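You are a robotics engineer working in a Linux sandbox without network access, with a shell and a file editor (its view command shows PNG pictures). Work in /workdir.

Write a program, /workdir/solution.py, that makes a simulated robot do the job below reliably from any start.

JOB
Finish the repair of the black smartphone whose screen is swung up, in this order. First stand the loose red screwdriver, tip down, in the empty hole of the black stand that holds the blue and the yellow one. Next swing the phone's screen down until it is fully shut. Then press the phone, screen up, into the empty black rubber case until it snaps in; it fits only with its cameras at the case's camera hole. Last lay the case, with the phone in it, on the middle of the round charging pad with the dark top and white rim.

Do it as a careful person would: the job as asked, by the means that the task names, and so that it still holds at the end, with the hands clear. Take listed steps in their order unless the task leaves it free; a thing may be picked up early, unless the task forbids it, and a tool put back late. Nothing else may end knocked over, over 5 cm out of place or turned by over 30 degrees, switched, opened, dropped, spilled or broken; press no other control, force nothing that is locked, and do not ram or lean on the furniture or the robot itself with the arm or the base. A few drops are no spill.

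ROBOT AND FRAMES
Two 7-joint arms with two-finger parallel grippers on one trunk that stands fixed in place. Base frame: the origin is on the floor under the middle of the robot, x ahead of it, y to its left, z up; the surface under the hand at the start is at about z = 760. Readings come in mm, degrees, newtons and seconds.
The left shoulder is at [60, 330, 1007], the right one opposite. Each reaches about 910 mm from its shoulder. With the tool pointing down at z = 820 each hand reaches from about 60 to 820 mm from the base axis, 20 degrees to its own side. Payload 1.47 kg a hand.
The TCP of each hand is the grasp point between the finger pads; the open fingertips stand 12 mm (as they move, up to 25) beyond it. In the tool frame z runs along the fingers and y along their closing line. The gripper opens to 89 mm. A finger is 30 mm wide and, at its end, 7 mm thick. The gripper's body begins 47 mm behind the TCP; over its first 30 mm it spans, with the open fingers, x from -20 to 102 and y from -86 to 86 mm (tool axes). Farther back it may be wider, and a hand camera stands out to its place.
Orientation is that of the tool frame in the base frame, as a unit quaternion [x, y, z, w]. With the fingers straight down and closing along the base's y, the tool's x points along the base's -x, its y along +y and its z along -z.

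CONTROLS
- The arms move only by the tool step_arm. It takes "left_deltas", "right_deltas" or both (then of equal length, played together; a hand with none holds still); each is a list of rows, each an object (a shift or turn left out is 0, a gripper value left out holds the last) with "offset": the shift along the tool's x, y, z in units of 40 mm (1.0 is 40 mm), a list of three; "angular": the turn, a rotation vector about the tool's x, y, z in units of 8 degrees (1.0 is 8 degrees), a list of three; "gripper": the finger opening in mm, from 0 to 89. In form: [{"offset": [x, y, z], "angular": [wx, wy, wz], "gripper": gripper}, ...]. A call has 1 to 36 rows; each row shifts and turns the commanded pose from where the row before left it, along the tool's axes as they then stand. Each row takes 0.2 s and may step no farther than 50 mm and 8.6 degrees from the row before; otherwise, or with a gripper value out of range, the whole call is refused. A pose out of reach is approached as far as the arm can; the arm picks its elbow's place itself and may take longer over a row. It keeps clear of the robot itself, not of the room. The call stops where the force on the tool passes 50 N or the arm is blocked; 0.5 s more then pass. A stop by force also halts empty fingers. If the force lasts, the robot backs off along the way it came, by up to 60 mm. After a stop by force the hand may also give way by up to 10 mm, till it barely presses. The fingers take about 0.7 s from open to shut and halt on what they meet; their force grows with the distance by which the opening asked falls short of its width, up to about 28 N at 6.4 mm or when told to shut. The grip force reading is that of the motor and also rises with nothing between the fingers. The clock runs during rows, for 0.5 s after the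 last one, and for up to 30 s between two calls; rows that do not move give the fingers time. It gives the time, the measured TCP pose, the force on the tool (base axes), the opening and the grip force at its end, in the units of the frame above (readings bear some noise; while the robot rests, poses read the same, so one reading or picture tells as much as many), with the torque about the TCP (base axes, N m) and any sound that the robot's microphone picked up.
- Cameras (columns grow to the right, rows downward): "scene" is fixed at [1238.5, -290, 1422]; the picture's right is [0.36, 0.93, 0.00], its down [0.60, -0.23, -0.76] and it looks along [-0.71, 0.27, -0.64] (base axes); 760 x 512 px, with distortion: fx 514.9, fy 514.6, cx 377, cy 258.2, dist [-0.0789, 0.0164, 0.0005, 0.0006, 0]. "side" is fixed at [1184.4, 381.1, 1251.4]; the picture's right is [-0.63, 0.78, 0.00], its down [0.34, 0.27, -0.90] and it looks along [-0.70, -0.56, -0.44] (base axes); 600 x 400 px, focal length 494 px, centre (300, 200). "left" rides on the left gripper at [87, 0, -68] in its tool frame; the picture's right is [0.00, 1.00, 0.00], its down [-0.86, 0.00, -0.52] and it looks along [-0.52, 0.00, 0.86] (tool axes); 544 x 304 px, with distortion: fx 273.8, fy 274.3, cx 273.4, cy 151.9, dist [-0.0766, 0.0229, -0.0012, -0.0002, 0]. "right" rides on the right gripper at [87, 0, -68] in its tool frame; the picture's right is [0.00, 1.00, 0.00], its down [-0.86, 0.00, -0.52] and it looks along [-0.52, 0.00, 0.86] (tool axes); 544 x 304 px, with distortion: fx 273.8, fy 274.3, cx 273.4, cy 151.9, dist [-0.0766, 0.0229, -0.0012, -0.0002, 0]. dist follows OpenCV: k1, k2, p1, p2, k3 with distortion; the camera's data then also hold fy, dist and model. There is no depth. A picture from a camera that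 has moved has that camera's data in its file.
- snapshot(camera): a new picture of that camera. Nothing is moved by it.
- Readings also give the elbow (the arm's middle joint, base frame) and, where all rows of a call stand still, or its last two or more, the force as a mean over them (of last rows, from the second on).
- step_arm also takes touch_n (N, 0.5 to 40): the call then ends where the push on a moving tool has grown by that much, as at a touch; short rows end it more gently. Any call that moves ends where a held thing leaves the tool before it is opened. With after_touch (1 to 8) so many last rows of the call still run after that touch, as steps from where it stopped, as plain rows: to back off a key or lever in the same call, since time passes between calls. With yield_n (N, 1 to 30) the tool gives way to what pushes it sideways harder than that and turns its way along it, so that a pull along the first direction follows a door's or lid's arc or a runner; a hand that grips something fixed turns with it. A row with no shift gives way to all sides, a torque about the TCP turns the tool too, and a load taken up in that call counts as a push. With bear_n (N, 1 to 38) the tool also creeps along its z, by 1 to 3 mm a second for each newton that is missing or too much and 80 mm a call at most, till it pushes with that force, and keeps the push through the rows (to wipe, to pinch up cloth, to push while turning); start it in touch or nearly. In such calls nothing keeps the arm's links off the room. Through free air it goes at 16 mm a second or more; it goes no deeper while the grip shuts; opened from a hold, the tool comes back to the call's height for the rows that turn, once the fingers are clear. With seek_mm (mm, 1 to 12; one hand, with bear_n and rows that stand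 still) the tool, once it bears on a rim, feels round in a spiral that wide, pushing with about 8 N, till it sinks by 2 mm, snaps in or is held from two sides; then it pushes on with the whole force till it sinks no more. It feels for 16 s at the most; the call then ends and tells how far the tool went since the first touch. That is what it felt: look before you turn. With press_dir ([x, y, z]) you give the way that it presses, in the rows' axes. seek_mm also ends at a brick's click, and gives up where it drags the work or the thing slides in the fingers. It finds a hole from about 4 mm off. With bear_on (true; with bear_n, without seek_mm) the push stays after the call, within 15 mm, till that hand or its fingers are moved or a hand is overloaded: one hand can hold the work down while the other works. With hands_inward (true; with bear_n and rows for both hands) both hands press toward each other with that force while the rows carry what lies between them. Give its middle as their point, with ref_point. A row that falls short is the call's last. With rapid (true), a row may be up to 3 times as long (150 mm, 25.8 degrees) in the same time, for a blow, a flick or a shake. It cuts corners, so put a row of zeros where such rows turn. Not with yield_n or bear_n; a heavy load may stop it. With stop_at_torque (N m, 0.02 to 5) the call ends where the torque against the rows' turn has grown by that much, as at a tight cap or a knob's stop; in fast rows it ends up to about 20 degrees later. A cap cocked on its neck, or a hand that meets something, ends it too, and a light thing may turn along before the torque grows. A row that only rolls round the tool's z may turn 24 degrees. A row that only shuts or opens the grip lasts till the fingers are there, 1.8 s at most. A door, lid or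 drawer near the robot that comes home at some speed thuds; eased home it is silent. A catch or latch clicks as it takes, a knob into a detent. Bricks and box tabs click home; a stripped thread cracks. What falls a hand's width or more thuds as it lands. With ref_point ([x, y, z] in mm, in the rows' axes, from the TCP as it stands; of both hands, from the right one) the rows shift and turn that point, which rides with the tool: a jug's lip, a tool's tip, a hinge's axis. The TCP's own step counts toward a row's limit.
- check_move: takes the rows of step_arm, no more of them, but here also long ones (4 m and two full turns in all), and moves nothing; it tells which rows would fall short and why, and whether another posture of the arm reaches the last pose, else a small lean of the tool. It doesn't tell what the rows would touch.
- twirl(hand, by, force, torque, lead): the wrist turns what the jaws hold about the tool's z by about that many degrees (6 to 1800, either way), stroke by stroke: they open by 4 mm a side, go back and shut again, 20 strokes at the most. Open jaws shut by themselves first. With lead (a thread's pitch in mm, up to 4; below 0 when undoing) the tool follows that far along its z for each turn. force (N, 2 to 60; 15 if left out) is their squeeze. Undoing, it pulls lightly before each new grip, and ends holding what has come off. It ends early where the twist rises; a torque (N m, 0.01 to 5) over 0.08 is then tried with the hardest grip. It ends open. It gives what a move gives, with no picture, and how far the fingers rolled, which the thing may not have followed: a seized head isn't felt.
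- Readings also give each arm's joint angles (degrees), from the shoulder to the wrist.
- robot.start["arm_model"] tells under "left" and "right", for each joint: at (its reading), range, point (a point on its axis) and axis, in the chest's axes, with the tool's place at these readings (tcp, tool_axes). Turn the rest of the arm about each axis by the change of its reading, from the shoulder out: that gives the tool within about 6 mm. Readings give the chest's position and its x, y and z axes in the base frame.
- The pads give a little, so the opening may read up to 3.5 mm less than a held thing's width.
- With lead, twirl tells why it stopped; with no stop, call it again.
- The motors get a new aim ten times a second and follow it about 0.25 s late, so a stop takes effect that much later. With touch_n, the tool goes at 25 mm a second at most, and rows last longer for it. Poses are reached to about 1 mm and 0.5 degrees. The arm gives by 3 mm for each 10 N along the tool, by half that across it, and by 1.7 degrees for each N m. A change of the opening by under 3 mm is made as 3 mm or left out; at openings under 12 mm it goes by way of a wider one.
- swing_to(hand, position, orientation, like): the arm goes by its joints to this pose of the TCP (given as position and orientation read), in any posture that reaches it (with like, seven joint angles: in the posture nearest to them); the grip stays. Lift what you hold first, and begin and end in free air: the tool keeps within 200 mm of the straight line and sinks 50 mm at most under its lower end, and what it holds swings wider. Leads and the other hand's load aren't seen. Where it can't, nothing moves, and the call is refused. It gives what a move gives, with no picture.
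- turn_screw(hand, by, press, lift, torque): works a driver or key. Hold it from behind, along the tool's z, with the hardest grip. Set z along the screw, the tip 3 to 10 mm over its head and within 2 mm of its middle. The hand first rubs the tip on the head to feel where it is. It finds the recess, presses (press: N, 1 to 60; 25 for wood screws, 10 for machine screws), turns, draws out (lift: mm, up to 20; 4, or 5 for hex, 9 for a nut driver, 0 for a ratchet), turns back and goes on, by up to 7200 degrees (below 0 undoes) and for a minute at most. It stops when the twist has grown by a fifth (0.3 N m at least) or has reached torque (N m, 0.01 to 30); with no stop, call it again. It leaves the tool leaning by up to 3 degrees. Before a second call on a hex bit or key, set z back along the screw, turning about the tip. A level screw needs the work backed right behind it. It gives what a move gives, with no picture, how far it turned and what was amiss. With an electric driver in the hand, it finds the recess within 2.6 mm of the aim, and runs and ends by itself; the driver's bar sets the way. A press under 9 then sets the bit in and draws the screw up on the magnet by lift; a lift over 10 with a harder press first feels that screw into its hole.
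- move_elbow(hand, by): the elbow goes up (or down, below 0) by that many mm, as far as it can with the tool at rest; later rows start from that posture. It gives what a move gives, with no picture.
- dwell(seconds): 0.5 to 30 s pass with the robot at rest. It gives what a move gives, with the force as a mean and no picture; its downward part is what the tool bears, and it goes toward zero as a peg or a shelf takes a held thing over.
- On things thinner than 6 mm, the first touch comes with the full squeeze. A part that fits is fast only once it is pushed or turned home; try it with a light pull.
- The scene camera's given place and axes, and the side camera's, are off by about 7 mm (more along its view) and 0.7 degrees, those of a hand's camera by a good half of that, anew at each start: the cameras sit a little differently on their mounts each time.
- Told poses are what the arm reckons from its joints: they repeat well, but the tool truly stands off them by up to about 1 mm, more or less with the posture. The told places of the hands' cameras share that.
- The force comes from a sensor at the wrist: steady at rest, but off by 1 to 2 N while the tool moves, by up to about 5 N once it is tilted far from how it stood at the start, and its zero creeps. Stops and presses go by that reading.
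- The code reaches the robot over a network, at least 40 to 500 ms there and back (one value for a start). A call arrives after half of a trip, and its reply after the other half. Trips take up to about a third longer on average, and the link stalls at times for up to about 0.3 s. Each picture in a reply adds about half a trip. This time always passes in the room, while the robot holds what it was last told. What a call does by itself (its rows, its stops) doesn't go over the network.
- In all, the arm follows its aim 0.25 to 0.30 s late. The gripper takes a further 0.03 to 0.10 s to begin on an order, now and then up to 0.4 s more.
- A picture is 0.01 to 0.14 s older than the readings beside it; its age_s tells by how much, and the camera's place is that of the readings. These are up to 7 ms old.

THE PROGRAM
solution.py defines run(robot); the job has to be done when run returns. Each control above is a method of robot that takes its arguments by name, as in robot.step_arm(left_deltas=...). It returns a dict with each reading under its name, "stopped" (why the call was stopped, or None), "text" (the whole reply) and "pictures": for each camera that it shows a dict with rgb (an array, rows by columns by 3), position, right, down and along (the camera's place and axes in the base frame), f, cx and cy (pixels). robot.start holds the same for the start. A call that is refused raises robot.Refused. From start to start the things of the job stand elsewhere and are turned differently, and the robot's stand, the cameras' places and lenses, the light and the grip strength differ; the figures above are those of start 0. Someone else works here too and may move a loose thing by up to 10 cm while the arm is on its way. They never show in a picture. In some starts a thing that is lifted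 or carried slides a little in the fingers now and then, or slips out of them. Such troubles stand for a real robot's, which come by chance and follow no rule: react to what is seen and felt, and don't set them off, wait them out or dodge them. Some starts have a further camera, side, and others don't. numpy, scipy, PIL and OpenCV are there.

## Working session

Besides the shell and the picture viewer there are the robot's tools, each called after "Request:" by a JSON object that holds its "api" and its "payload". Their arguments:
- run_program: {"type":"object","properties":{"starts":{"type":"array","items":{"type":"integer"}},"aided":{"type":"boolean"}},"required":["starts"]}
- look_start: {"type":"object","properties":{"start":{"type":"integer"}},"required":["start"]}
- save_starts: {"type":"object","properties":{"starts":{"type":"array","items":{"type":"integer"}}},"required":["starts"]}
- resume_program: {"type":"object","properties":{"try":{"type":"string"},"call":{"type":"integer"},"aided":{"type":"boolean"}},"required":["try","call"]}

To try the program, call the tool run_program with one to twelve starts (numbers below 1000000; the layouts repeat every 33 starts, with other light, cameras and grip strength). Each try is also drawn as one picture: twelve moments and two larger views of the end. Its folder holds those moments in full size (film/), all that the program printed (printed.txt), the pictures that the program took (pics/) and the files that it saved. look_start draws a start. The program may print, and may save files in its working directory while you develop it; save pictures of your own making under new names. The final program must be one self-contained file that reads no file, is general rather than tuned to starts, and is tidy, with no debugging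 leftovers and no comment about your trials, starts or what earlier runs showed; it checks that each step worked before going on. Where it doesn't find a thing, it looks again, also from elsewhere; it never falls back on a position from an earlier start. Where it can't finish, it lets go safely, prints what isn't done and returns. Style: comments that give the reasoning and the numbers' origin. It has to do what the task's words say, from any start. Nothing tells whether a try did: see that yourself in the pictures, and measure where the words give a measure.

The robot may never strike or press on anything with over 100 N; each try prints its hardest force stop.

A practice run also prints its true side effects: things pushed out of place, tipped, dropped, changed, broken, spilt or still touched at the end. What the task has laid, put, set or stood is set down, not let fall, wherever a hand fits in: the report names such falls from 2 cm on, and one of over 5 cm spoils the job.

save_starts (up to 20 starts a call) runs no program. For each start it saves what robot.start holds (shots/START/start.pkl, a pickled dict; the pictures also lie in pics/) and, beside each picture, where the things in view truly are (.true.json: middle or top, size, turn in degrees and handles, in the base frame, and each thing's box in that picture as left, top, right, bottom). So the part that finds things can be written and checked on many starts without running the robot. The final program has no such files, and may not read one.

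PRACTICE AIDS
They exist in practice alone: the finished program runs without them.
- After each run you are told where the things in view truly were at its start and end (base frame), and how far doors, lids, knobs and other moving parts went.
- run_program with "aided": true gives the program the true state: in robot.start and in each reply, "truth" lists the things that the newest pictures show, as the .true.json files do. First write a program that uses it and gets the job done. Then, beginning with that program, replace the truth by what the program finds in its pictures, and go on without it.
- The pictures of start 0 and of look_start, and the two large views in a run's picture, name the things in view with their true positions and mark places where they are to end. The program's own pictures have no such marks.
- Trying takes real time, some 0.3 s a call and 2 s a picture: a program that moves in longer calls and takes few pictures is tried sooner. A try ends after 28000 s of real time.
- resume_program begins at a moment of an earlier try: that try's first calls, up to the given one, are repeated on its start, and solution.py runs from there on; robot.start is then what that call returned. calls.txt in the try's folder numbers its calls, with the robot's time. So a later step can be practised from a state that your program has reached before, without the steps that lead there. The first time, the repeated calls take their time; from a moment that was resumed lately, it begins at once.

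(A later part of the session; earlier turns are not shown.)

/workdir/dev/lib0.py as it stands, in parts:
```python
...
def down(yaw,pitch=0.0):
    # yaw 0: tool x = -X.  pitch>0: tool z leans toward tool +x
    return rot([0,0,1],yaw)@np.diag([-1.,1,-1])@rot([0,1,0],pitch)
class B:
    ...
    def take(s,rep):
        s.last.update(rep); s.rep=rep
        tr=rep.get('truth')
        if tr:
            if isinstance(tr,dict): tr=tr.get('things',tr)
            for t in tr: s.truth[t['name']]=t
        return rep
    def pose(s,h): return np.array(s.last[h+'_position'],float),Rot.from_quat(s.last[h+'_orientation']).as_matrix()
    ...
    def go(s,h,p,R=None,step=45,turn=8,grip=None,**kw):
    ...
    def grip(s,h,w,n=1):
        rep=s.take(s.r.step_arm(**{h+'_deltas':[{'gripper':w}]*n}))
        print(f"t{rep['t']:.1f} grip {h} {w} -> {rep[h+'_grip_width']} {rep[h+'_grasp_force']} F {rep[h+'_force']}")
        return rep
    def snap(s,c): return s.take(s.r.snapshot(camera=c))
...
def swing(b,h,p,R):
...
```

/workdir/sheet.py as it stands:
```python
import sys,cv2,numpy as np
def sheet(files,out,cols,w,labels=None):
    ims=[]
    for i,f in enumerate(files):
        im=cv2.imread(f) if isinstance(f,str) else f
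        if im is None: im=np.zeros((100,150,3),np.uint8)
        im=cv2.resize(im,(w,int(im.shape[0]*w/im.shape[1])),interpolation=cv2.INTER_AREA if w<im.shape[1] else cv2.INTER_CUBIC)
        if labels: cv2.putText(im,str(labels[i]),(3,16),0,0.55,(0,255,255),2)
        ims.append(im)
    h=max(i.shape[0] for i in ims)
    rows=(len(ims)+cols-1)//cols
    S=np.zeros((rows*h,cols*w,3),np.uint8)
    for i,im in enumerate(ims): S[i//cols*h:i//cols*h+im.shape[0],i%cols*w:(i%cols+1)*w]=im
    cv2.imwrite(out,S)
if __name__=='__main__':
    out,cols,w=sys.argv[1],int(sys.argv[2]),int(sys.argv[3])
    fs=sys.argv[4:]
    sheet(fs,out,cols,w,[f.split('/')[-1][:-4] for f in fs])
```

Request:
{"api": "run_program", "payload": {"starts": [0], "aided": true}}

```text
start 0: the program ran to its end; ended at 68 s after 50 calls; force stops 0; side effects: none; picture: runs/005_start0/film.png
truly, at the start (base frame, mm): red precision screwdriver middle [643.0, 205.0, 766.0], turned -135.0 degrees; front driver stand hole top [475.0, -178.0, 764.0], turned -135.0 degrees; phone screen middle [600.0, 52.0, 804.0], turned to 95.0 degrees (shut 0.0, open 115.0); black phone case middle [418.0, -40.0, 765.0], turned -94.0 degrees; charging pad top [676.0, -218.0, 770.0], turned 144.0 degrees; blue precision screwdriver middle [498.0, -198.0, 819.0], turned -135.0 degrees; yellow precision screwdriver middle [518.0, -218.0, 819.0], turned -135.0 degrees; black driver stand middle [495.0, -198.0, 781.0], turned -135.0 degrees; black speaker module middle [560.0, -87.0, 772.0], turned 163.0 degrees; grey loudspeaker middle [579.0, -155.0, 763.0], turned -135.0 degrees; red phone battery middle [557.0, -84.0, 768.0], turned -139.0 degrees; opened phone middle [564.0, -92.0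, 767.0], turned -139.0 degrees; flat screen pouch middle [564.0, -91.0, 762.0], turned -134.0 degrees; clear zip bag middle [598.0, -166.0, 765.0], its own corners [[550.0, -114.0, 775.0], [528.0, -184.0, 767.0], [647.0, -219.0, 761.0], [668.0, -148.0, 762.0]], 100% lying open; wireless charging pad cord middle [632.0, -247.0, 782.0]; black sub board middle [614.0, -133.0, 762.0], turned -135.0 degrees
truly, at the end (base frame, mm): red precision screwdriver middle [643.0, 205.0, 766.0], turned -135.0 degrees; front driver stand hole top [475.0, -178.0, 764.0], turned -135.0 degrees; phone screen middle [601.0, 52.0, 804.0], turned to 95.0 degrees (shut 0.0, open 115.0); black phone case middle [418.0, -40.0, 765.0], turned -94.0 degrees; charging pad top [676.0, -218.0, 770.0], turned 144.0 degrees; battery connector middle [578.0, 59.0, 764.0], turned to 0.0 degrees (shut 0.0, open 45.0); black phone battery middle [571.0, 87.0, 763.0], turned -143.0 degrees; black smartphone middle [578.0, 83.0, 763.0], turned -143.0 degrees; screen connector middle [595.0, 73.0, 764.0], turned to 0.0 degrees (shut 0.0, open 45.0); red phone battery middle [557.0, -84.0, 768.0], turned -139.0 degrees; black speaker module middle [560.0, -87.0, 772.0], turned 163.0 degrees; flat screen pouch middle [564.0, -91.0, 762.0], turned -134.0 degrees; opened phone middle [564.0, -92.0, 767.0], turned -139.0 degrees; brown flex cable middle [656.0, -80.0, 762.0], turned -135.0 degrees; silver bubble pouch middle [691.0, 35.0, 761.0], turned -133.0 degrees; black charging port board middle [629.0, -115.0, 762.0], turned -135.0 degrees
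truly, parts that move: phone screen turns from 0 (shut) to 115 (open) degrees: 95 at the start, 95 to 95 on the way, 95 at the end; battery connector turns from 0 (shut) to 45 (open) degrees: 0 at the start, 0 to 0 on the way, 0 at the end; screen connector turns from 0 (shut) to 45 (open) degrees: 0 at the start, 0 to 0 on the way, 0 at the end
orce on the tool changed by as much as was asked; the commanded pose now lies on the row's line, as far along as the tool got pics []
   TOUCH a 15 [500.1, 29.8, 788.2] [-0.4, -0.3, 0.1] [0.04, -0.01, 0.02]
t57.0 go left [500.  30. 800.] err [-0.4  0.2 -0.3] 0.34 F [0.0, -0.1, 0.2] w 24.8 q [50.3, 20.2, -15.2, 127.5, 22.1, 19.1, -28.3] stop None pics []
t58.2 go left [500.  30. 800.] err [ 0.7 -0.2  0.6] 0.45 F [0.1, 0.0, 0.3] w 24.8 q [19.4, 20.6, 21.6, 133.6, 54.3, -4.5, -62.8] stop None pics []
t60.5 go left [500.  30. 760.] err [ 0.2  0.1 29.1] 0.45 F [-0.2, -0.2, 0.3] w 24.8 q [15.2, 23.3, 26.3, 133.1, 55.2, -7.1, -65.0] stop stopped in row 8 (left hand): the force on the tool changed by as much as was asked; the commanded pose now lies on the row's line, as far along as the tool got pics []
   TOUCH a 30 [500.2, 30.1, 789.1] [-0.2, -0.1, 0.2] [0.01, -0.02, 0.02]
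t62.6 go left [500.  30. 800.] err [-0.6 -0.9  0.4] 0.14 F [-0.1, -0.3, -0.3] w 24.8 q [20.2, 20.6, 21.1, 133.6, 54.3, -4.6, -62.1] stop None pics []
t64.1 go left [500.  30. 800.] err [-0.1  0.7 -0.4] 0.46 F [-0.4, -0.2, -0.2] w 24.8 q [-23.2, 47.4, 64.5, 141.8, 33.6, -39.5, -66.3] stop None pics []
t65.7 go left [500.  30. 760.] err [ 0.3  0.7 33.4] 0.44 F [-0.7, -0.3, 0.1] w 24.8 q [-22.7, 48.8, 63.6, 141.6, 32.4, -40.3, -66.2] stop stopped in row 5 (left hand): the force on the tool changed by as much as was asked; the commanded pose now lies on the row's line, as far along as the tool got pics []
   TOUCH a 45 [500.5, 30.8, 793.6] [-0.4, -0.2, 0.0] [-0.01, -0.05, 0.05]
t67.9 go left [500.  30. 800.] err [ 0.2 -0.1 -0.2] 0.45 F [-0.4, -0.7, -0.3] w 24.8 q [-23.2, 46.6, 64.3, 141.7, 33.8, -38.0, -66.3] stop None pics []
t: 66.9
left_position: [500.5, 30.8, 793.6]
left_orientation: [0.854, -0.351, 0.355, 0.145]
left_force: [-0.4, -0.2, 0.0]
left_mean force: [-0.37, -0.19, 0.05]
left_ft_torque: [-0.01, -0.05, 0.05]
left_grip_width: 24.8
left_grasp_force: 0.1
left_joint angles: [-22.8, 48.7, 63.6, 141.6, 32.4, -40.3, -66.2]
left_elbow: [295.9, 378.0, 1183.1]
right_position: [380.2, -419.3, 1050.6]
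right_orientation: [0.001, 1.0, 0.001, -0.001]
right_force: [0.1, 0.1, 0.1]
right_mean force: [0.0, 0.18, 0.19]
right_ft_torque: [-0.02, 0.0, -0.01]
right_grip_width: 88.8
right_grasp_force: 0.1
right_joint angles: [48.9, -46.3, -44.4, 127.9, -30.2, 89.1, -164.5]
right_elbow: [-33.8, -494.0, 1236.9]
chest position: [-0.0, -0.1, 1007.0]
chest axes: [[1.0, 0.0, 0.0], [0.0, 1.0, 0.0], [0.0, 0.0, 1.0]]
```

```bash
cd /workdir; R=$(ls -d runs/* | tail -1); grep -B1 TOUCH $R/printed.txt | cut -c1-330
```

```text
t10.6 go left [500.  30. 760.] err [-0.3 -0.4 22.3] 0.40 F [0.2, 0.2, 1.2] w 88.8 q [55.0, 28.8, -21.8, 113.3, 15.6, 40.8, -21.0] stop stopped in row 9 (left hand): the force on the tool changed by as much as was asked; the commanded pose now lies on the row's line, as far along as the tool got pics []
   TOUCH w 89 [499.7, 29.6, 782.4] [0.1, 0.2, 1.0] [0.01, 0.02, -0.02]
--
t17.1 go left [500.  30. 760.] err [ 0.4  0.2 25.8] 0.29 F [-0.1, -0.3, 0.8] w 80.0 q [54.6, 28.4, -21.5, 113.2, 15.1, 41.1, -21.2] stop stopped in row 7 (left hand): the force on the tool changed by as much as was asked; the commanded pose now lies on the row's line, as far along as the tool got pics []
   TOUCH w 80 [500.4, 30.2, 785.9] [0.1, -0.3, 0.8] [0.02, 0.01, 0.0]
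--
t23.2 go left [500.  30. 760.] err [ 0.2 -0.6 28.2] 0.21 F [-0.1, -0.1, 1.2] w 72.0 q [54.3, 28.1, -21.2, 113.1, 14.7, 41.5, -20.9] stop stopped in row 6 (left hand): the force on the tool changed by as much as was asked; the commanded pose now lies on the row's line, as far along as the tool got pics []
   TOUCH w 72 [500.2, 29.4, 788.2] [0.0, -0.2, 1.1] [-0.01, 0.07, 0.0]
--
t29.4 go left [500.  30. 760.] err [ 0.4  0.1 27.8] 0.40 F [-0.4, -0.3, 0.6] w 50.0 q [53.8, 28.0, -20.8, 113.2, 15.0, 41.3, -20.9] stop stopped in row 6 (left hand): the force on the tool changed by as much as was asked; the commanded pose now lies on the row's line, as far along as the tool got pics []
   TOUCH w 50 [500.5, 30.0, 787.8] [-0.2, -0.3, 0.2] [0.05, -0.01, 0.01]
--
t35.1 go left [500.  30. 760.] err [-0.2 -0.6 30.9] 0.29 F [-0.5, -0.2, 0.7] w 30.0 q [54.0, 27.7, -20.8, 113.2, 14.1, 41.6, -20.4] stop stopped in row 4 (left hand): the force on the tool changed by as much as was asked; the commanded pose now lies on the row's line, as far along as the tool got pics []
   TOUCH w 30 [499.8, 29.4, 790.9] [-0.3, -0.2, 0.5] [0.03, -0.02, 0.01]
--
t41.3 go left [500.  30. 760.] err [-0.3  0.1 25.4] 0.29 F [-0.2, -0.2, 0.3] w 12.0 q [53.5, 28.2, -20.3, 113.4, 14.2, 40.9, -20.6] stop stopped in row 7 (left hand): the force on the tool changed by as much as was asked; the commanded pose now lies on the row's line, as far along as the tool got pics []
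   TOUCH w 12 [499.8, 30.1, 785.4] [-0.2, -0.1, 0.2] [0.01, -0.01, 0.01]
--
t48.0 go left [500.  30. 760.] err [ 0.  -0.6 24.2] 0.42 F [-0.1, 0.1, 0.6] w 0.0 q [53.3, 28.3, -20.0, 113.4, 14.1, 40.6, -20.0] stop stopped in row 8 (left hand): the force on the tool changed by as much as was asked; the commanded pose now lies on the row's line, as far along as the tool got pics []
   TOUCH w 0 [500.0, 29.4, 784.2] [-0.2, 0.1, 0.4] [-0.01, 0.01, 0.0]
--
t54.8 go left [500.  30. 760.] err [ 0.  -0.2 28.2] 0.44 F [-0.6, -0.3, 0.4] w 24.8 q [48.7, 21.9, -13.6, 127.0, 24.4, 18.4, -30.3] stop stopped in row 8 (left hand): the force on the tool changed by as much as was asked; the commanded pose now lies on the row's line, as far along as the tool got pics []
   TOUCH a 15 [500.1, 29.8, 788.2] [-0.4, -0.3, 0.1] [0.04, -0.01, 0.02]
--
t60.5 go left [500.  30. 760.] err [ 0.2  0.1 29.1] 0.45 F [-0.2, -0.2, 0.3] w 24.8 q [15.2, 23.3, 26.3, 133.1, 55.2, -7.1, -65.0] stop stopped in row 8 (left hand): the force on the tool changed by as much as was asked; the commanded pose now lies on the row's line, as far along as the tool got pics []
   TOUCH a 30 [500.2, 30.1, 789.1] [-0.2, -0.1, 0.2] [0.01, -0.02, 0.02]
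--
t65.7 go left [500.  30. 760.] err [ 0.3  0.7 33.4] 0.44 F [-0.7, -0.3, 0.1] w 24.8 q [-22.7, 48.8, 63.6, 141.6, 32.4, -40.3, -66.2] stop stopped in row 5 (left hand): the force on the tool changed by as much as was asked; the commanded pose now lies on the row's line, as far along as the tool got pics []
   TOUCH a 45 [500.5, 30.8, 793.6] [-0.4, -0.2, 0.0] [-0.01, -0.05, 0.05]
```

```bash
cd /workdir; cat > dev/com.py <<'E'
def T(b,n):
    t=b.truth[n]; return np.array(t.get('centre',t.get('top')),float),t.get('yaw')
def pt(b,*names):
    for n in names:
        t=b.truth.get(n); print('      *',{k:v for k,v in t.items() if k in('name','centre','yaw','tilt','now','foot_top_z','pivot')} if t else n+' none')
def extra(r):
    print('      +',{k:v for k,v in r.items() if k not in('text','truth','pictures','t','stopped') and not k.startswith(('left_','right_','chest'))})
E
cat > dev/e2.py <<'E'
def run(robot):
    b=B(robot)
    h='right'; x,y=760,-260
    swing(b,h,[x,y,900],down(135))
    for w in (89,80,72,50,30,12,0):
        b.grip(h,w)
        b.go(h,[x,y,792],down(135))
        r=b.go(h,[x,y,760],down(135),step=1,touch_n=3)
        r=b.take(robot.dwell(seconds=0.5)); print('   TOUCH w',w,r[h+'_position'],r[h+'_force'],r[h+'_ft_torque'])
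        r=b.take(robot.step_arm(right_deltas=[{}]*6,bear_n=5)); print('   TOUCH bear',w,r[h+'_position'],r[h+'_force'],r[h+'_ft_torque'])
        b.go(h,[x,y,795],down(135))
    b.grip(h,25)
    for a in (15,30,45):
        b.go(h,[x,y,800],down(180,a))
        r=b.go(h,[x,y,770],down(180,a),step=1,touch_n=3)
        r=b.take(robot.dwell(seconds=0.5)); print('   TOUCH a',a,r[h+'_position'],r[h+'_force'],r[h+'_ft_torque'])
        b.go(h,[x,y,800],down(180,a))
    b.go(h,[x,y,950])
    swing(b,'right',[380,-420,1050],down(0))
    h='left'
    c,_=T(b,'red precision screwdriver'); d=np.array([.7071,-.7071,0])
    al=40
    R=down(135,al)
    g=c+d*55-d*82   # grip point on axis
    corner=np.array([-10,0,20.]) # centre of the lowest rounded corner in tool
    p=g-R@corner; p[2]=760+25*np.cos(np.radians(al))+15*np.sin(np.radians(al))-1.0
    b.grip(h,35)
    swing(b,h,p+[0,0,70],R); b.snap(h)
    b.go(h,p+[0,0,10],R); b.go(h,p,R,step=2,touch_n=4); b.snap(h)
    b.grip(h,0); pt(b,'red precision screwdriver')
    p0,R0=b.pose(h); tip=R0.T@(c+d*55-p0); ax=R0.T@d; print('tip',tip,ax)
    b.go(h,p+[0,0,120],R); b.snap(h); pt(b,'red precision screwdriver')
    hole,_=T(b,'front driver stand hole')
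    R1=down(-45,-(90-al))
    p1=hole+[0,0,38+25]-R1@tip
    swing(b,h,p1+[0,0,60],R1); b.snap(h); pt(b,'red precision screwdriver')
    b.go(h,p1,R1); b.snap(h); pt(b,'red precision screwdriver')
    b.go(h,p1-[0,0,70],R1,step=3,touch_n=4); b.snap(h); pt(b,'red precision screwdriver','black driver stand')
    b.grip(h,24); pt(b,'red precision screwdriver','black driver stand')
    b.go(h,b.pose(h)[0]-R1[:,2]*70); b.snap(h); b.snap('side'); pt(b,'red precision screwdriver','black driver stand')
    b.go(h,b.pose(h)[0]+[0,0,80])
E
cat dev/lib0.py dev/kin0.py dev/com.py dev/e2.py > solution.py
```

```text
(no output)
```

Request:
{"api": "run_program", "payload": {"starts": [0], "aided": true}}

```text
start 0: the program ran to its end; ended at 134 s after 78 calls; force stops 0; side effects: none; picture: runs/006_start0/film.png
truly, at the start (base frame, mm): red precision screwdriver middle [643.0, 205.0, 766.0], turned -135.0 degrees; front driver stand hole top [475.0, -178.0, 764.0], turned -135.0 degrees; phone screen middle [600.0, 52.0, 804.0], turned to 95.0 degrees (shut 0.0, open 115.0); black phone case middle [418.0, -40.0, 765.0], turned -94.0 degrees; charging pad top [676.0, -218.0, 770.0], turned 144.0 degrees; blue precision screwdriver middle [498.0, -198.0, 819.0], turned -135.0 degrees; yellow precision screwdriver middle [518.0, -218.0, 819.0], turned -135.0 degrees; black driver stand middle [495.0, -198.0, 781.0], turned -135.0 degrees; black speaker module middle [560.0, -87.0, 772.0], turned 163.0 degrees; grey loudspeaker middle [579.0, -155.0, 763.0], turned -135.0 degrees; red phone battery middle [557.0, -84.0, 768.0], turned -139.0 degrees; opened phone middle [564.0, -92.0, 767.0], turned -139.0 degrees; flat screen pouch middle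 [564.0, -91.0, 762.0], turned -134.0 degrees; clear zip bag middle [598.0, -166.0, 765.0], its own corners [[550.0, -114.0, 775.0], [528.0, -184.0, 767.0], [647.0, -219.0, 761.0], [668.0, -148.0, 762.0]], 100% lying open; wireless charging pad cord middle [632.0, -247.0, 782.0]; black sub board middle [614.0, -133.0, 762.0], turned -135.0 degrees
truly, at the end (base frame, mm): red precision screwdriver middle [632.0, 217.0, 765.0], turned -136.0 degrees; front driver stand hole top [475.0, -178.0, 764.0], turned -135.0 degrees; phone screen middle [600.0, 52.0, 804.0], turned to 95.0 degrees (shut 0.0, open 115.0); black phone case middle [418.0, -40.0, 765.0], turned -94.0 degrees; charging pad top [676.0, -218.0, 770.0], turned 144.0 degrees; blue precision screwdriver middle [498.0, -198.0, 819.0], turned -135.0 degrees; yellow precision screwdriver middle [518.0, -218.0, 819.0], turned -135.0 degrees; black driver stand middle [495.0, -198.0, 781.0], turned -135.0 degrees; black speaker module middle [560.0, -87.0, 772.0], turned 163.0 degrees; red phone battery middle [557.0, -84.0, 768.0], turned -139.0 degrees; opened phone middle [564.0, -92.0, 767.0], turned -139.0 degrees; flat screen pouch middle [564.0, -91.0, 762.0], turned -134.0 degrees; grey loudspeaker middle [579.0, -155.0, 763.0], turned -135.0 degrees; clear zip bag middle [598.0, -166.0, 765.0], its own corners [[550.0, -114.0, 775.0], [528.0, -184.0, 767.0], [647.0, -219.0, 761.0], [668.0, -148.0, 762.0]], 100% lying open; black sub board middle [614.0, -133.0, 762.0], turned -135.0 degrees; black charging port board middle [629.0, -115.0, 762.0], turned -135.0 degrees
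truly, parts that move: phone screen turns from 0 (shut) to 115 (open) degrees: 95 at the start, 95 to 95 on the way, 95 at the end; alcohol pump dish slides from 0 (shut) to 6 (open) mm: -0 at the start, -0 to -0 on the way, -0 at the end; fifth organiser lid turns from 0 (shut) to 120 (open) degrees: -0 at the start, -0 to -0 on the way, -0 at the end; fourth organiser lid turns from 0 (shut) to 120 (open) degrees: -0 at the start, -0 to -0 on the way, -0 at the end; battery connector turns from 0 (shut) to 45 (open) degrees: 0 at the start, 0 to 0 on the way, 0 at the end; screen connector turns from 0 (shut) to 45 (open) degrees: 0 at the start, 0 to 0 on the way, 0 at the end; right mouse button slides from 0 (shut) to 1 (open) mm: -0 at the start, -0 to -0 on the way, -0 at the end; left mouse button slides from 0 (shut) to 1 (open) mm: -0 at the start, -0 to -0 on the way, -0 at the end
 {'name': 'red precision screwdriver', 'centre': [643.0, 205.0, 766.0], 'yaw': -134.0, 'tilt': 90, 'foot_top_z': [759.0, 772.0]}
tip [51.95  0.   73.71] [0.76 0.   0.65]
t117.3 go left [620.23 227.77 907.79] err [-0.43  0.53 -1.19] 0.28 F [-0.3, -0.8, -0.6] w 0.0 q [21.4, 10.5, -15.7, 124.6, 67.4, 28.6, -95.0] stop stopped in row 3 (left hand): the held thing left the tool; the commanded pose is now the measured one pics []
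      * {'name': 'red precision screwdriver', 'centre': [632.0, 217.0, 765.0], 'yaw': -136.0, 'tilt': 91, 'foot_top_z': [756.0, 774.0]}
t121.7 swing left [ 458.69 -161.69  974.17] err [ 0.01 -0.11  0.63] 0.27 like [  1.  19.  48. 116. -90.  11. -99.] q [3.1, 18.1, 45.8, 116.0, -88.3, 10.1, -100.1] stop None
      * {'name': 'red precision screwdriver', 'centre': [632.0, 217.0, 765.0], 'yaw': -136.0, 'tilt': 91, 'foot_top_z': [756.0, 774.0]}
t123.3 go left [ 458.69 -161.69  914.17] err [ 0.41 -0.61 -0.27] 0.35 F [-0.1, -0.3, -0.1] w 0.0 q [6.6, 25.9, 43.4, 114.0, -113.0, 13.7, -79.0] stop None pics []
      * {'name': 'red precision screwdriver', 'centre': [632.0, 217.0, 765.0], 'yaw': -136.0, 'tilt': 91, 'foot_top_z': [756.0, 774.0]}
t129.1 go left [ 458.69 -161.69  844.17] err [-1.19  0.69  0.73] 0.27 F [-0.2, 0.0, 0.1] w 0.0 q [5.6, 36.6, 46.0, 113.6, -129.8, 21.0, -67.9] stop None pics []
      * {'name': 'red precision screwdriver', 'centre': [632.0, 217.0, 765.0], 'yaw': -136.0, 'tilt': 91, 'foot_top_z': [756.0, 774.0]}
      * {'name': 'black driver stand', 'centre': [495.0, -198.0, 781.0], 'yaw': -135.0, 'tilt': 0, 'foot_top_z': [760.0, 802.0]}
t130.5 grip left 24 -> 24.0 0.1 F [-0.2, -0.2, -0.1]
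      * {'name': 'red precision screwdriver', 'centre': [632.0, 217.0, 765.0], 'yaw': -136.0, 'tilt': 91, 'foot_top_z': [756.0, 774.0]}
      * {'name': 'black driver stand', 'centre': [495.0, -198.0, 781.0], 'yaw': -135.0, 'tilt': 0, 'foot_top_z': [760.0, 802.0]}
t131.6 go left [ 419.68 -122.98  889.7 ] err [ 0.22  0.38 -0.7 ] 0.16 F [-0.4, -0.5, -0.4] w 24.0 q [-1.4, 21.1, 50.8, 124.2, -128.0, 15.3, -61.9] stop None pics []
      * {'name': 'red precision screwdriver', 'centre': [632.0, 217.0, 765.0], 'yaw': -136.0, 'tilt': 91, 'foot_top_z': [756.0, 774.0]}
      * {'name': 'black driver stand', 'centre': [495.0, -198.0, 781.0], 'yaw': -135.0, 'tilt': 0, 'foot_top_z': [760.0, 802.0]}
t133.5 go left [ 419.9 -122.6  969. ] err [-0.4 -1.   0.7] 0.16 F [-0.5, 0.0, -0.1] w 24.0 q [0.0, 7.1, 45.4, 125.3, -97.7, 3.2, -85.9] stop None pics []
```

```bash
cd /workdir; R=$(ls -d runs/* | tail -1); grep TOUCH $R/printed.txt | cut -c1-330; tail -26 $R/printed.txt | cut -c1-220; python3 sheet.py v/a.png 3 640 $(ls $R/pics/*.png | tail -n +5)
```

```text
   TOUCH w 89 [760.3, -260.5, 771.6] [-0.2, 0.0, 0.4] [0.0, -0.01, 0.0]
   TOUCH bear 89 [760.4, -260.4, 771.5] [-2.7, -0.2, 5.5] [-0.02, 0.14, -0.01]
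   TOUCH w 80 [760.1, -259.4, 775.3] [-0.1, 0.3, 0.6] [-0.01, 0.02, -0.01]
   TOUCH bear 80 [760.4, -259.2, 775.0] [-2.0, -0.1, 5.5] [0.01, 0.18, -0.02]
   TOUCH w 72 [760.7, -260.2, 777.6] [0.0, 0.1, 0.6] [0.03, 0.03, 0.0]
   TOUCH bear 72 [761.1, -260.1, 777.4] [0.7, 0.4, 4.7] [-0.01, 0.09, -0.03]
   TOUCH w 50 [760.2, -259.9, 782.4] [0.0, 0.1, 0.5] [-0.02, 0.01, 0.0]
   TOUCH bear 50 [760.6, -259.7, 782.3] [-2.5, 0.9, 5.6] [-0.07, 0.07, -0.04]
   TOUCH w 30 [760.2, -259.0, 784.5] [0.0, 0.2, 0.6] [-0.02, 0.01, -0.01]
   TOUCH bear 30 [760.7, -258.7, 784.4] [-2.7, -0.2, 5.5] [0.0, 0.09, -0.02]
   TOUCH w 12 [760.2, -260.1, 784.8] [-0.1, 0.2, 0.3] [-0.03, -0.01, -0.01]
   TOUCH bear 12 [760.4, -260.0, 784.8] [-2.5, -0.1, 4.7] [-0.04, 0.06, -0.01]
   TOUCH w 0 [760.5, -259.6, 783.8] [-0.1, 0.2, 0.3] [-0.03, -0.02, 0.0]
   TOUCH bear 0 [760.8, -259.6, 783.8] [-3.3, -0.2, 5.8] [-0.02, 0.09, -0.01]
   TOUCH a 15 [759.8, -260.4, 787.6] [-0.3, 0.1, 1.2] [0.0, 0.01, -0.01]
   TOUCH a 30 [760.6, -259.7, 788.9] [-0.4, -0.2, 1.3] [0.05, 0.04, 0.0]
   TOUCH a 45 [760.3, -260.4, 788.1] [-0.7, -0.1, 1.7] [0.06, 0.08, 0.01]
t99.9 go right [ 760. -260.  800.] err [-0.3  1.4 -0.6] 0.03 F [-0.5, -0.3, 1.7] w 24.8 q [16.3, 44.4, -11.0, 107.0, 1.3, -15.3, 10.1] stop None pics []
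t102.2 go right [ 760. -260.  950.] err [ 1.  -0.4 -0.7] 0.25 F [-0.5, -0.1, 1.7] w 24.8 q [19.6, 26.3, -14.9, 107.6, 0.2, 2.1, 8.7] stop None pics []
t106.8 swing right [ 380 -420 1050] err [ 0.4 -0.4 -0.5] 0.26 like [-55. -34.  30. 130.  17.  81. 148.] q [-54.6, -33.9, 29.3, 129.6, 16.2, 81.2, 147.8] stop None
t108.2 grip left 35 -> 34.8 0.0 F [-0.3, -0.2, 0.0]
t111.2 swing left [620.23 227.77 857.79] err [-0.13 -0.07 -0.29] 0.27 like [  23.   17.  -17.  124.   80.   28. -107.] q [21.2, 16.8, -15.0, 123.8, 79.3, 27.7, -106.3] stop None
t112.6 go left [620.23 227.77 797.79] err [ 0.27  0.33 -0.09] 0.35 F [0.1, -0.6, 0.2] w 34.8 q [18.9, 25.1, -12.3, 121.4, 92.7, 26.9, -119.9] stop None pics []
t114.4 go left [620.23 227.77 787.79] err [-0.03  0.13  0.61] 0.25 F [-0.8, 0.2, 1.3] w 34.8 q [18.4, 26.5, -12.0, 121.0, 94.4, 27.5, -121.6] stop None pics []
t116.0 grip left 0 -> 9.6 27.8 F [-0.7, -0.3, 1.7]
      * {'name': 'red precision screwdriver', 'centre': [643.0, 205.0, 766.0], 'yaw': -134.0, 'tilt': 90, 'foot_top_z': [759.0, 772.0]}
tip [51.95  0.   73.71] [0.76 0.   0.65]
t117.3 go left [620.23 227.77 907.79] err [-0.43  0.53 -1.19] 0.28 F [-0.3, -0.8, -0.6] w 0.0 q [21.4, 10.5, -15.7, 124.6, 67.4, 28.6, -95.0] stop stopped in row 3 (left hand): the held thing left the tool; the commanded
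      * {'name': 'red precision screwdriver', 'centre': [632.0, 217.0, 765.0], 'yaw': -136.0, 'tilt': 91, 'foot_top_z': [756.0, 774.0]}
t121.7 swing left [ 458.69 -161.69  974.17] err [ 0.01 -0.11  0.63] 0.27 like [  1.  19.  48. 116. -90.  11. -99.] q [3.1, 18.1, 45.8, 116.0, -88.3, 10.1, -100.1] stop None
      * {'name': 'red precision screwdriver', 'centre': [632.0, 217.0, 765.0], 'yaw': -136.0, 'tilt': 91, 'foot_top_z': [756.0, 774.0]}
t123.3 go left [ 458.69 -161.69  914.17] err [ 0.41 -0.61 -0.27] 0.35 F [-0.1, -0.3, -0.1] w 0.0 q [6.6, 25.9, 43.4, 114.0, -113.0, 13.7, -79.0] stop None pics []
      * {'name': 'red precision screwdriver', 'centre': [632.0, 217.0, 765.0], 'yaw': -136.0, 'tilt': 91, 'foot_top_z': [756.0, 774.0]}
t129.1 go left [ 458.69 -161.69  844.17] err [-1.19  0.69  0.73] 0.27 F [-0.2, 0.0, 0.1] w 0.0 q [5.6, 36.6, 46.0, 113.6, -129.8, 21.0, -67.9] stop None pics []
      * {'name': 'red precision screwdriver', 'centre': [632.0, 217.0, 765.0], 'yaw': -136.0, 'tilt': 91, 'foot_top_z': [756.0, 774.0]}
      * {'name': 'black driver stand', 'centre': [495.0, -198.0, 781.0], 'yaw': -135.0, 'tilt': 0, 'foot_top_z': [760.0, 802.0]}
t130.5 grip left 24 -> 24.0 0.1 F [-0.2, -0.2, -0.1]
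      * {'name': 'red precision screwdriver', 'centre': [632.0, 217.0, 765.0], 'yaw': -136.0, 'tilt': 91, 'foot_top_z': [756.0, 774.0]}
      * {'name': 'black driver stand', 'centre': [495.0, -198.0, 781.0], 'yaw': -135.0, 'tilt': 0, 'foot_top_z': [760.0, 802.0]}
t131.6 go left [ 419.68 -122.98  889.7 ] err [ 0.22  0.38 -0.7 ] 0.16 F [-0.4, -0.5, -0.4] w 24.0 q [-1.4, 21.1, 50.8, 124.2, -128.0, 15.3, -61.9] stop None pics []
      * {'name': 'red precision screwdriver', 'centre': [632.0, 217.0, 765.0], 'yaw': -136.0, 'tilt': 91, 'foot_top_z': [756.0, 774.0]}
      * {'name': 'black driver stand', 'centre': [495.0, -198.0, 781.0], 'yaw': -135.0, 'tilt': 0, 'foot_top_z': [760.0, 802.0]}
t133.5 go left [ 419.9 -122.6  969. ] err [-0.4 -1.   0.7] 0.16 F [-0.5, 0.0, -0.1] w 24.0 q [0.0, 7.1, 45.4, 125.3, -97.7, 3.2, -85.9] stop None pics []
```

View /workdir/v/a.png

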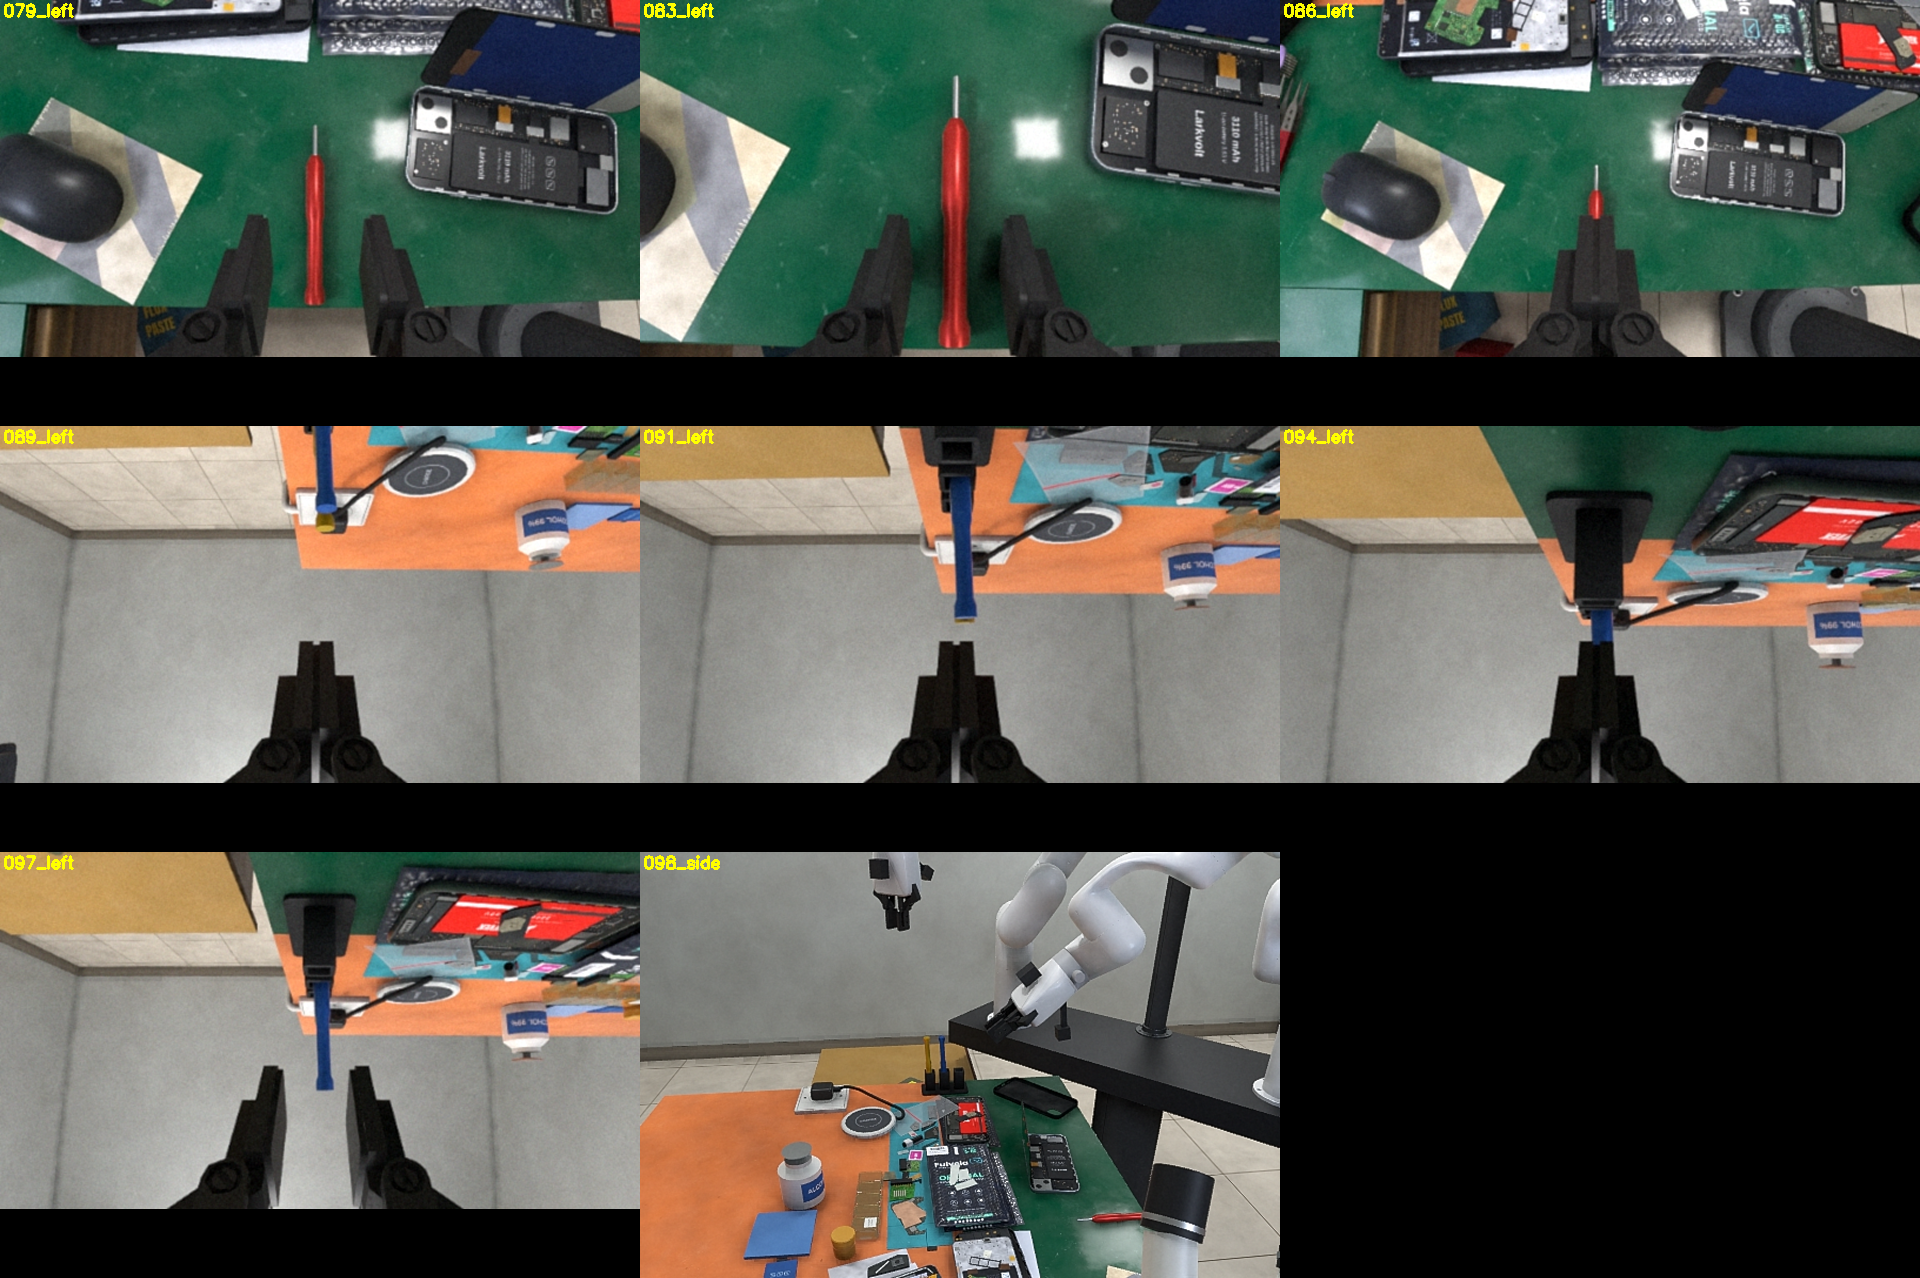

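```bash
cd /workdir; cat > dev/e3.py <<'E'
def run(robot):
    b=B(robot)
    swing(b,'right',[380,-420,1050],down(0))
    h='left'
    c,yw=T(b,'red precision screwdriver'); d=np.array([.7071,-.7071,0])
    al=30
    R=down(135,al)
    g=c+d*55-d*80   # grip point on axis
    corner=np.array([-10,0,20.]) # centre of the lowest rounded corner in tool
    p=g-R@corner; p[2]=760+24.8*np.cos(np.radians(al))+15*np.sin(np.radians(al))+0.3
    b.grip(h,35)
    swing(b,h,p+[0,0,70],R); b.snap(h)
    b.go(h,p+[0,0,10],R); b.go(h,p,R,step=2,touch_n=4); 
    b.grip(h,0); pt(b,'red precision screwdriver')
    p0,R0=b.pose(h); tip=R0.T@(c+d*55-p0); ax=R0.T@d; print('tip',tip,ax)
    for z in (10,30,60,120):
        b.go(h,p+[0,0,z],R,step=10);  pt(b,'red precision screwdriver')
    b.snap(h);
    hole,_=T(b,'front driver stand hole')
    R1=down(-45,-(90-al))
    p1=hole+[0,0,38+25]-R1@tip
    swing(b,h,p1+[0,0,60],R1); b.snap(h); pt(b,'red precision screwdriver')
    b.go(h,p1,R1); b.snap(h); pt(b,'red precision screwdriver')
    b.go(h,p1-[0,0,70],R1,step=3,touch_n=4); b.snap(h); pt(b,'red precision screwdriver','black driver stand')
    b.grip(h,24); pt(b,'red precision screwdriver','black driver stand')
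    b.go(h,b.pose(h)[0]-R1[:,2]*70); b.snap(h); b.snap('side'); pt(b,'red precision screwdriver','black driver stand')
    b.go(h,b.pose(h)[0]+[0,0,80])
E
cat dev/lib0.py dev/kin0.py dev/com.py dev/e3.py > solution.py
```

```text
(no output)
```

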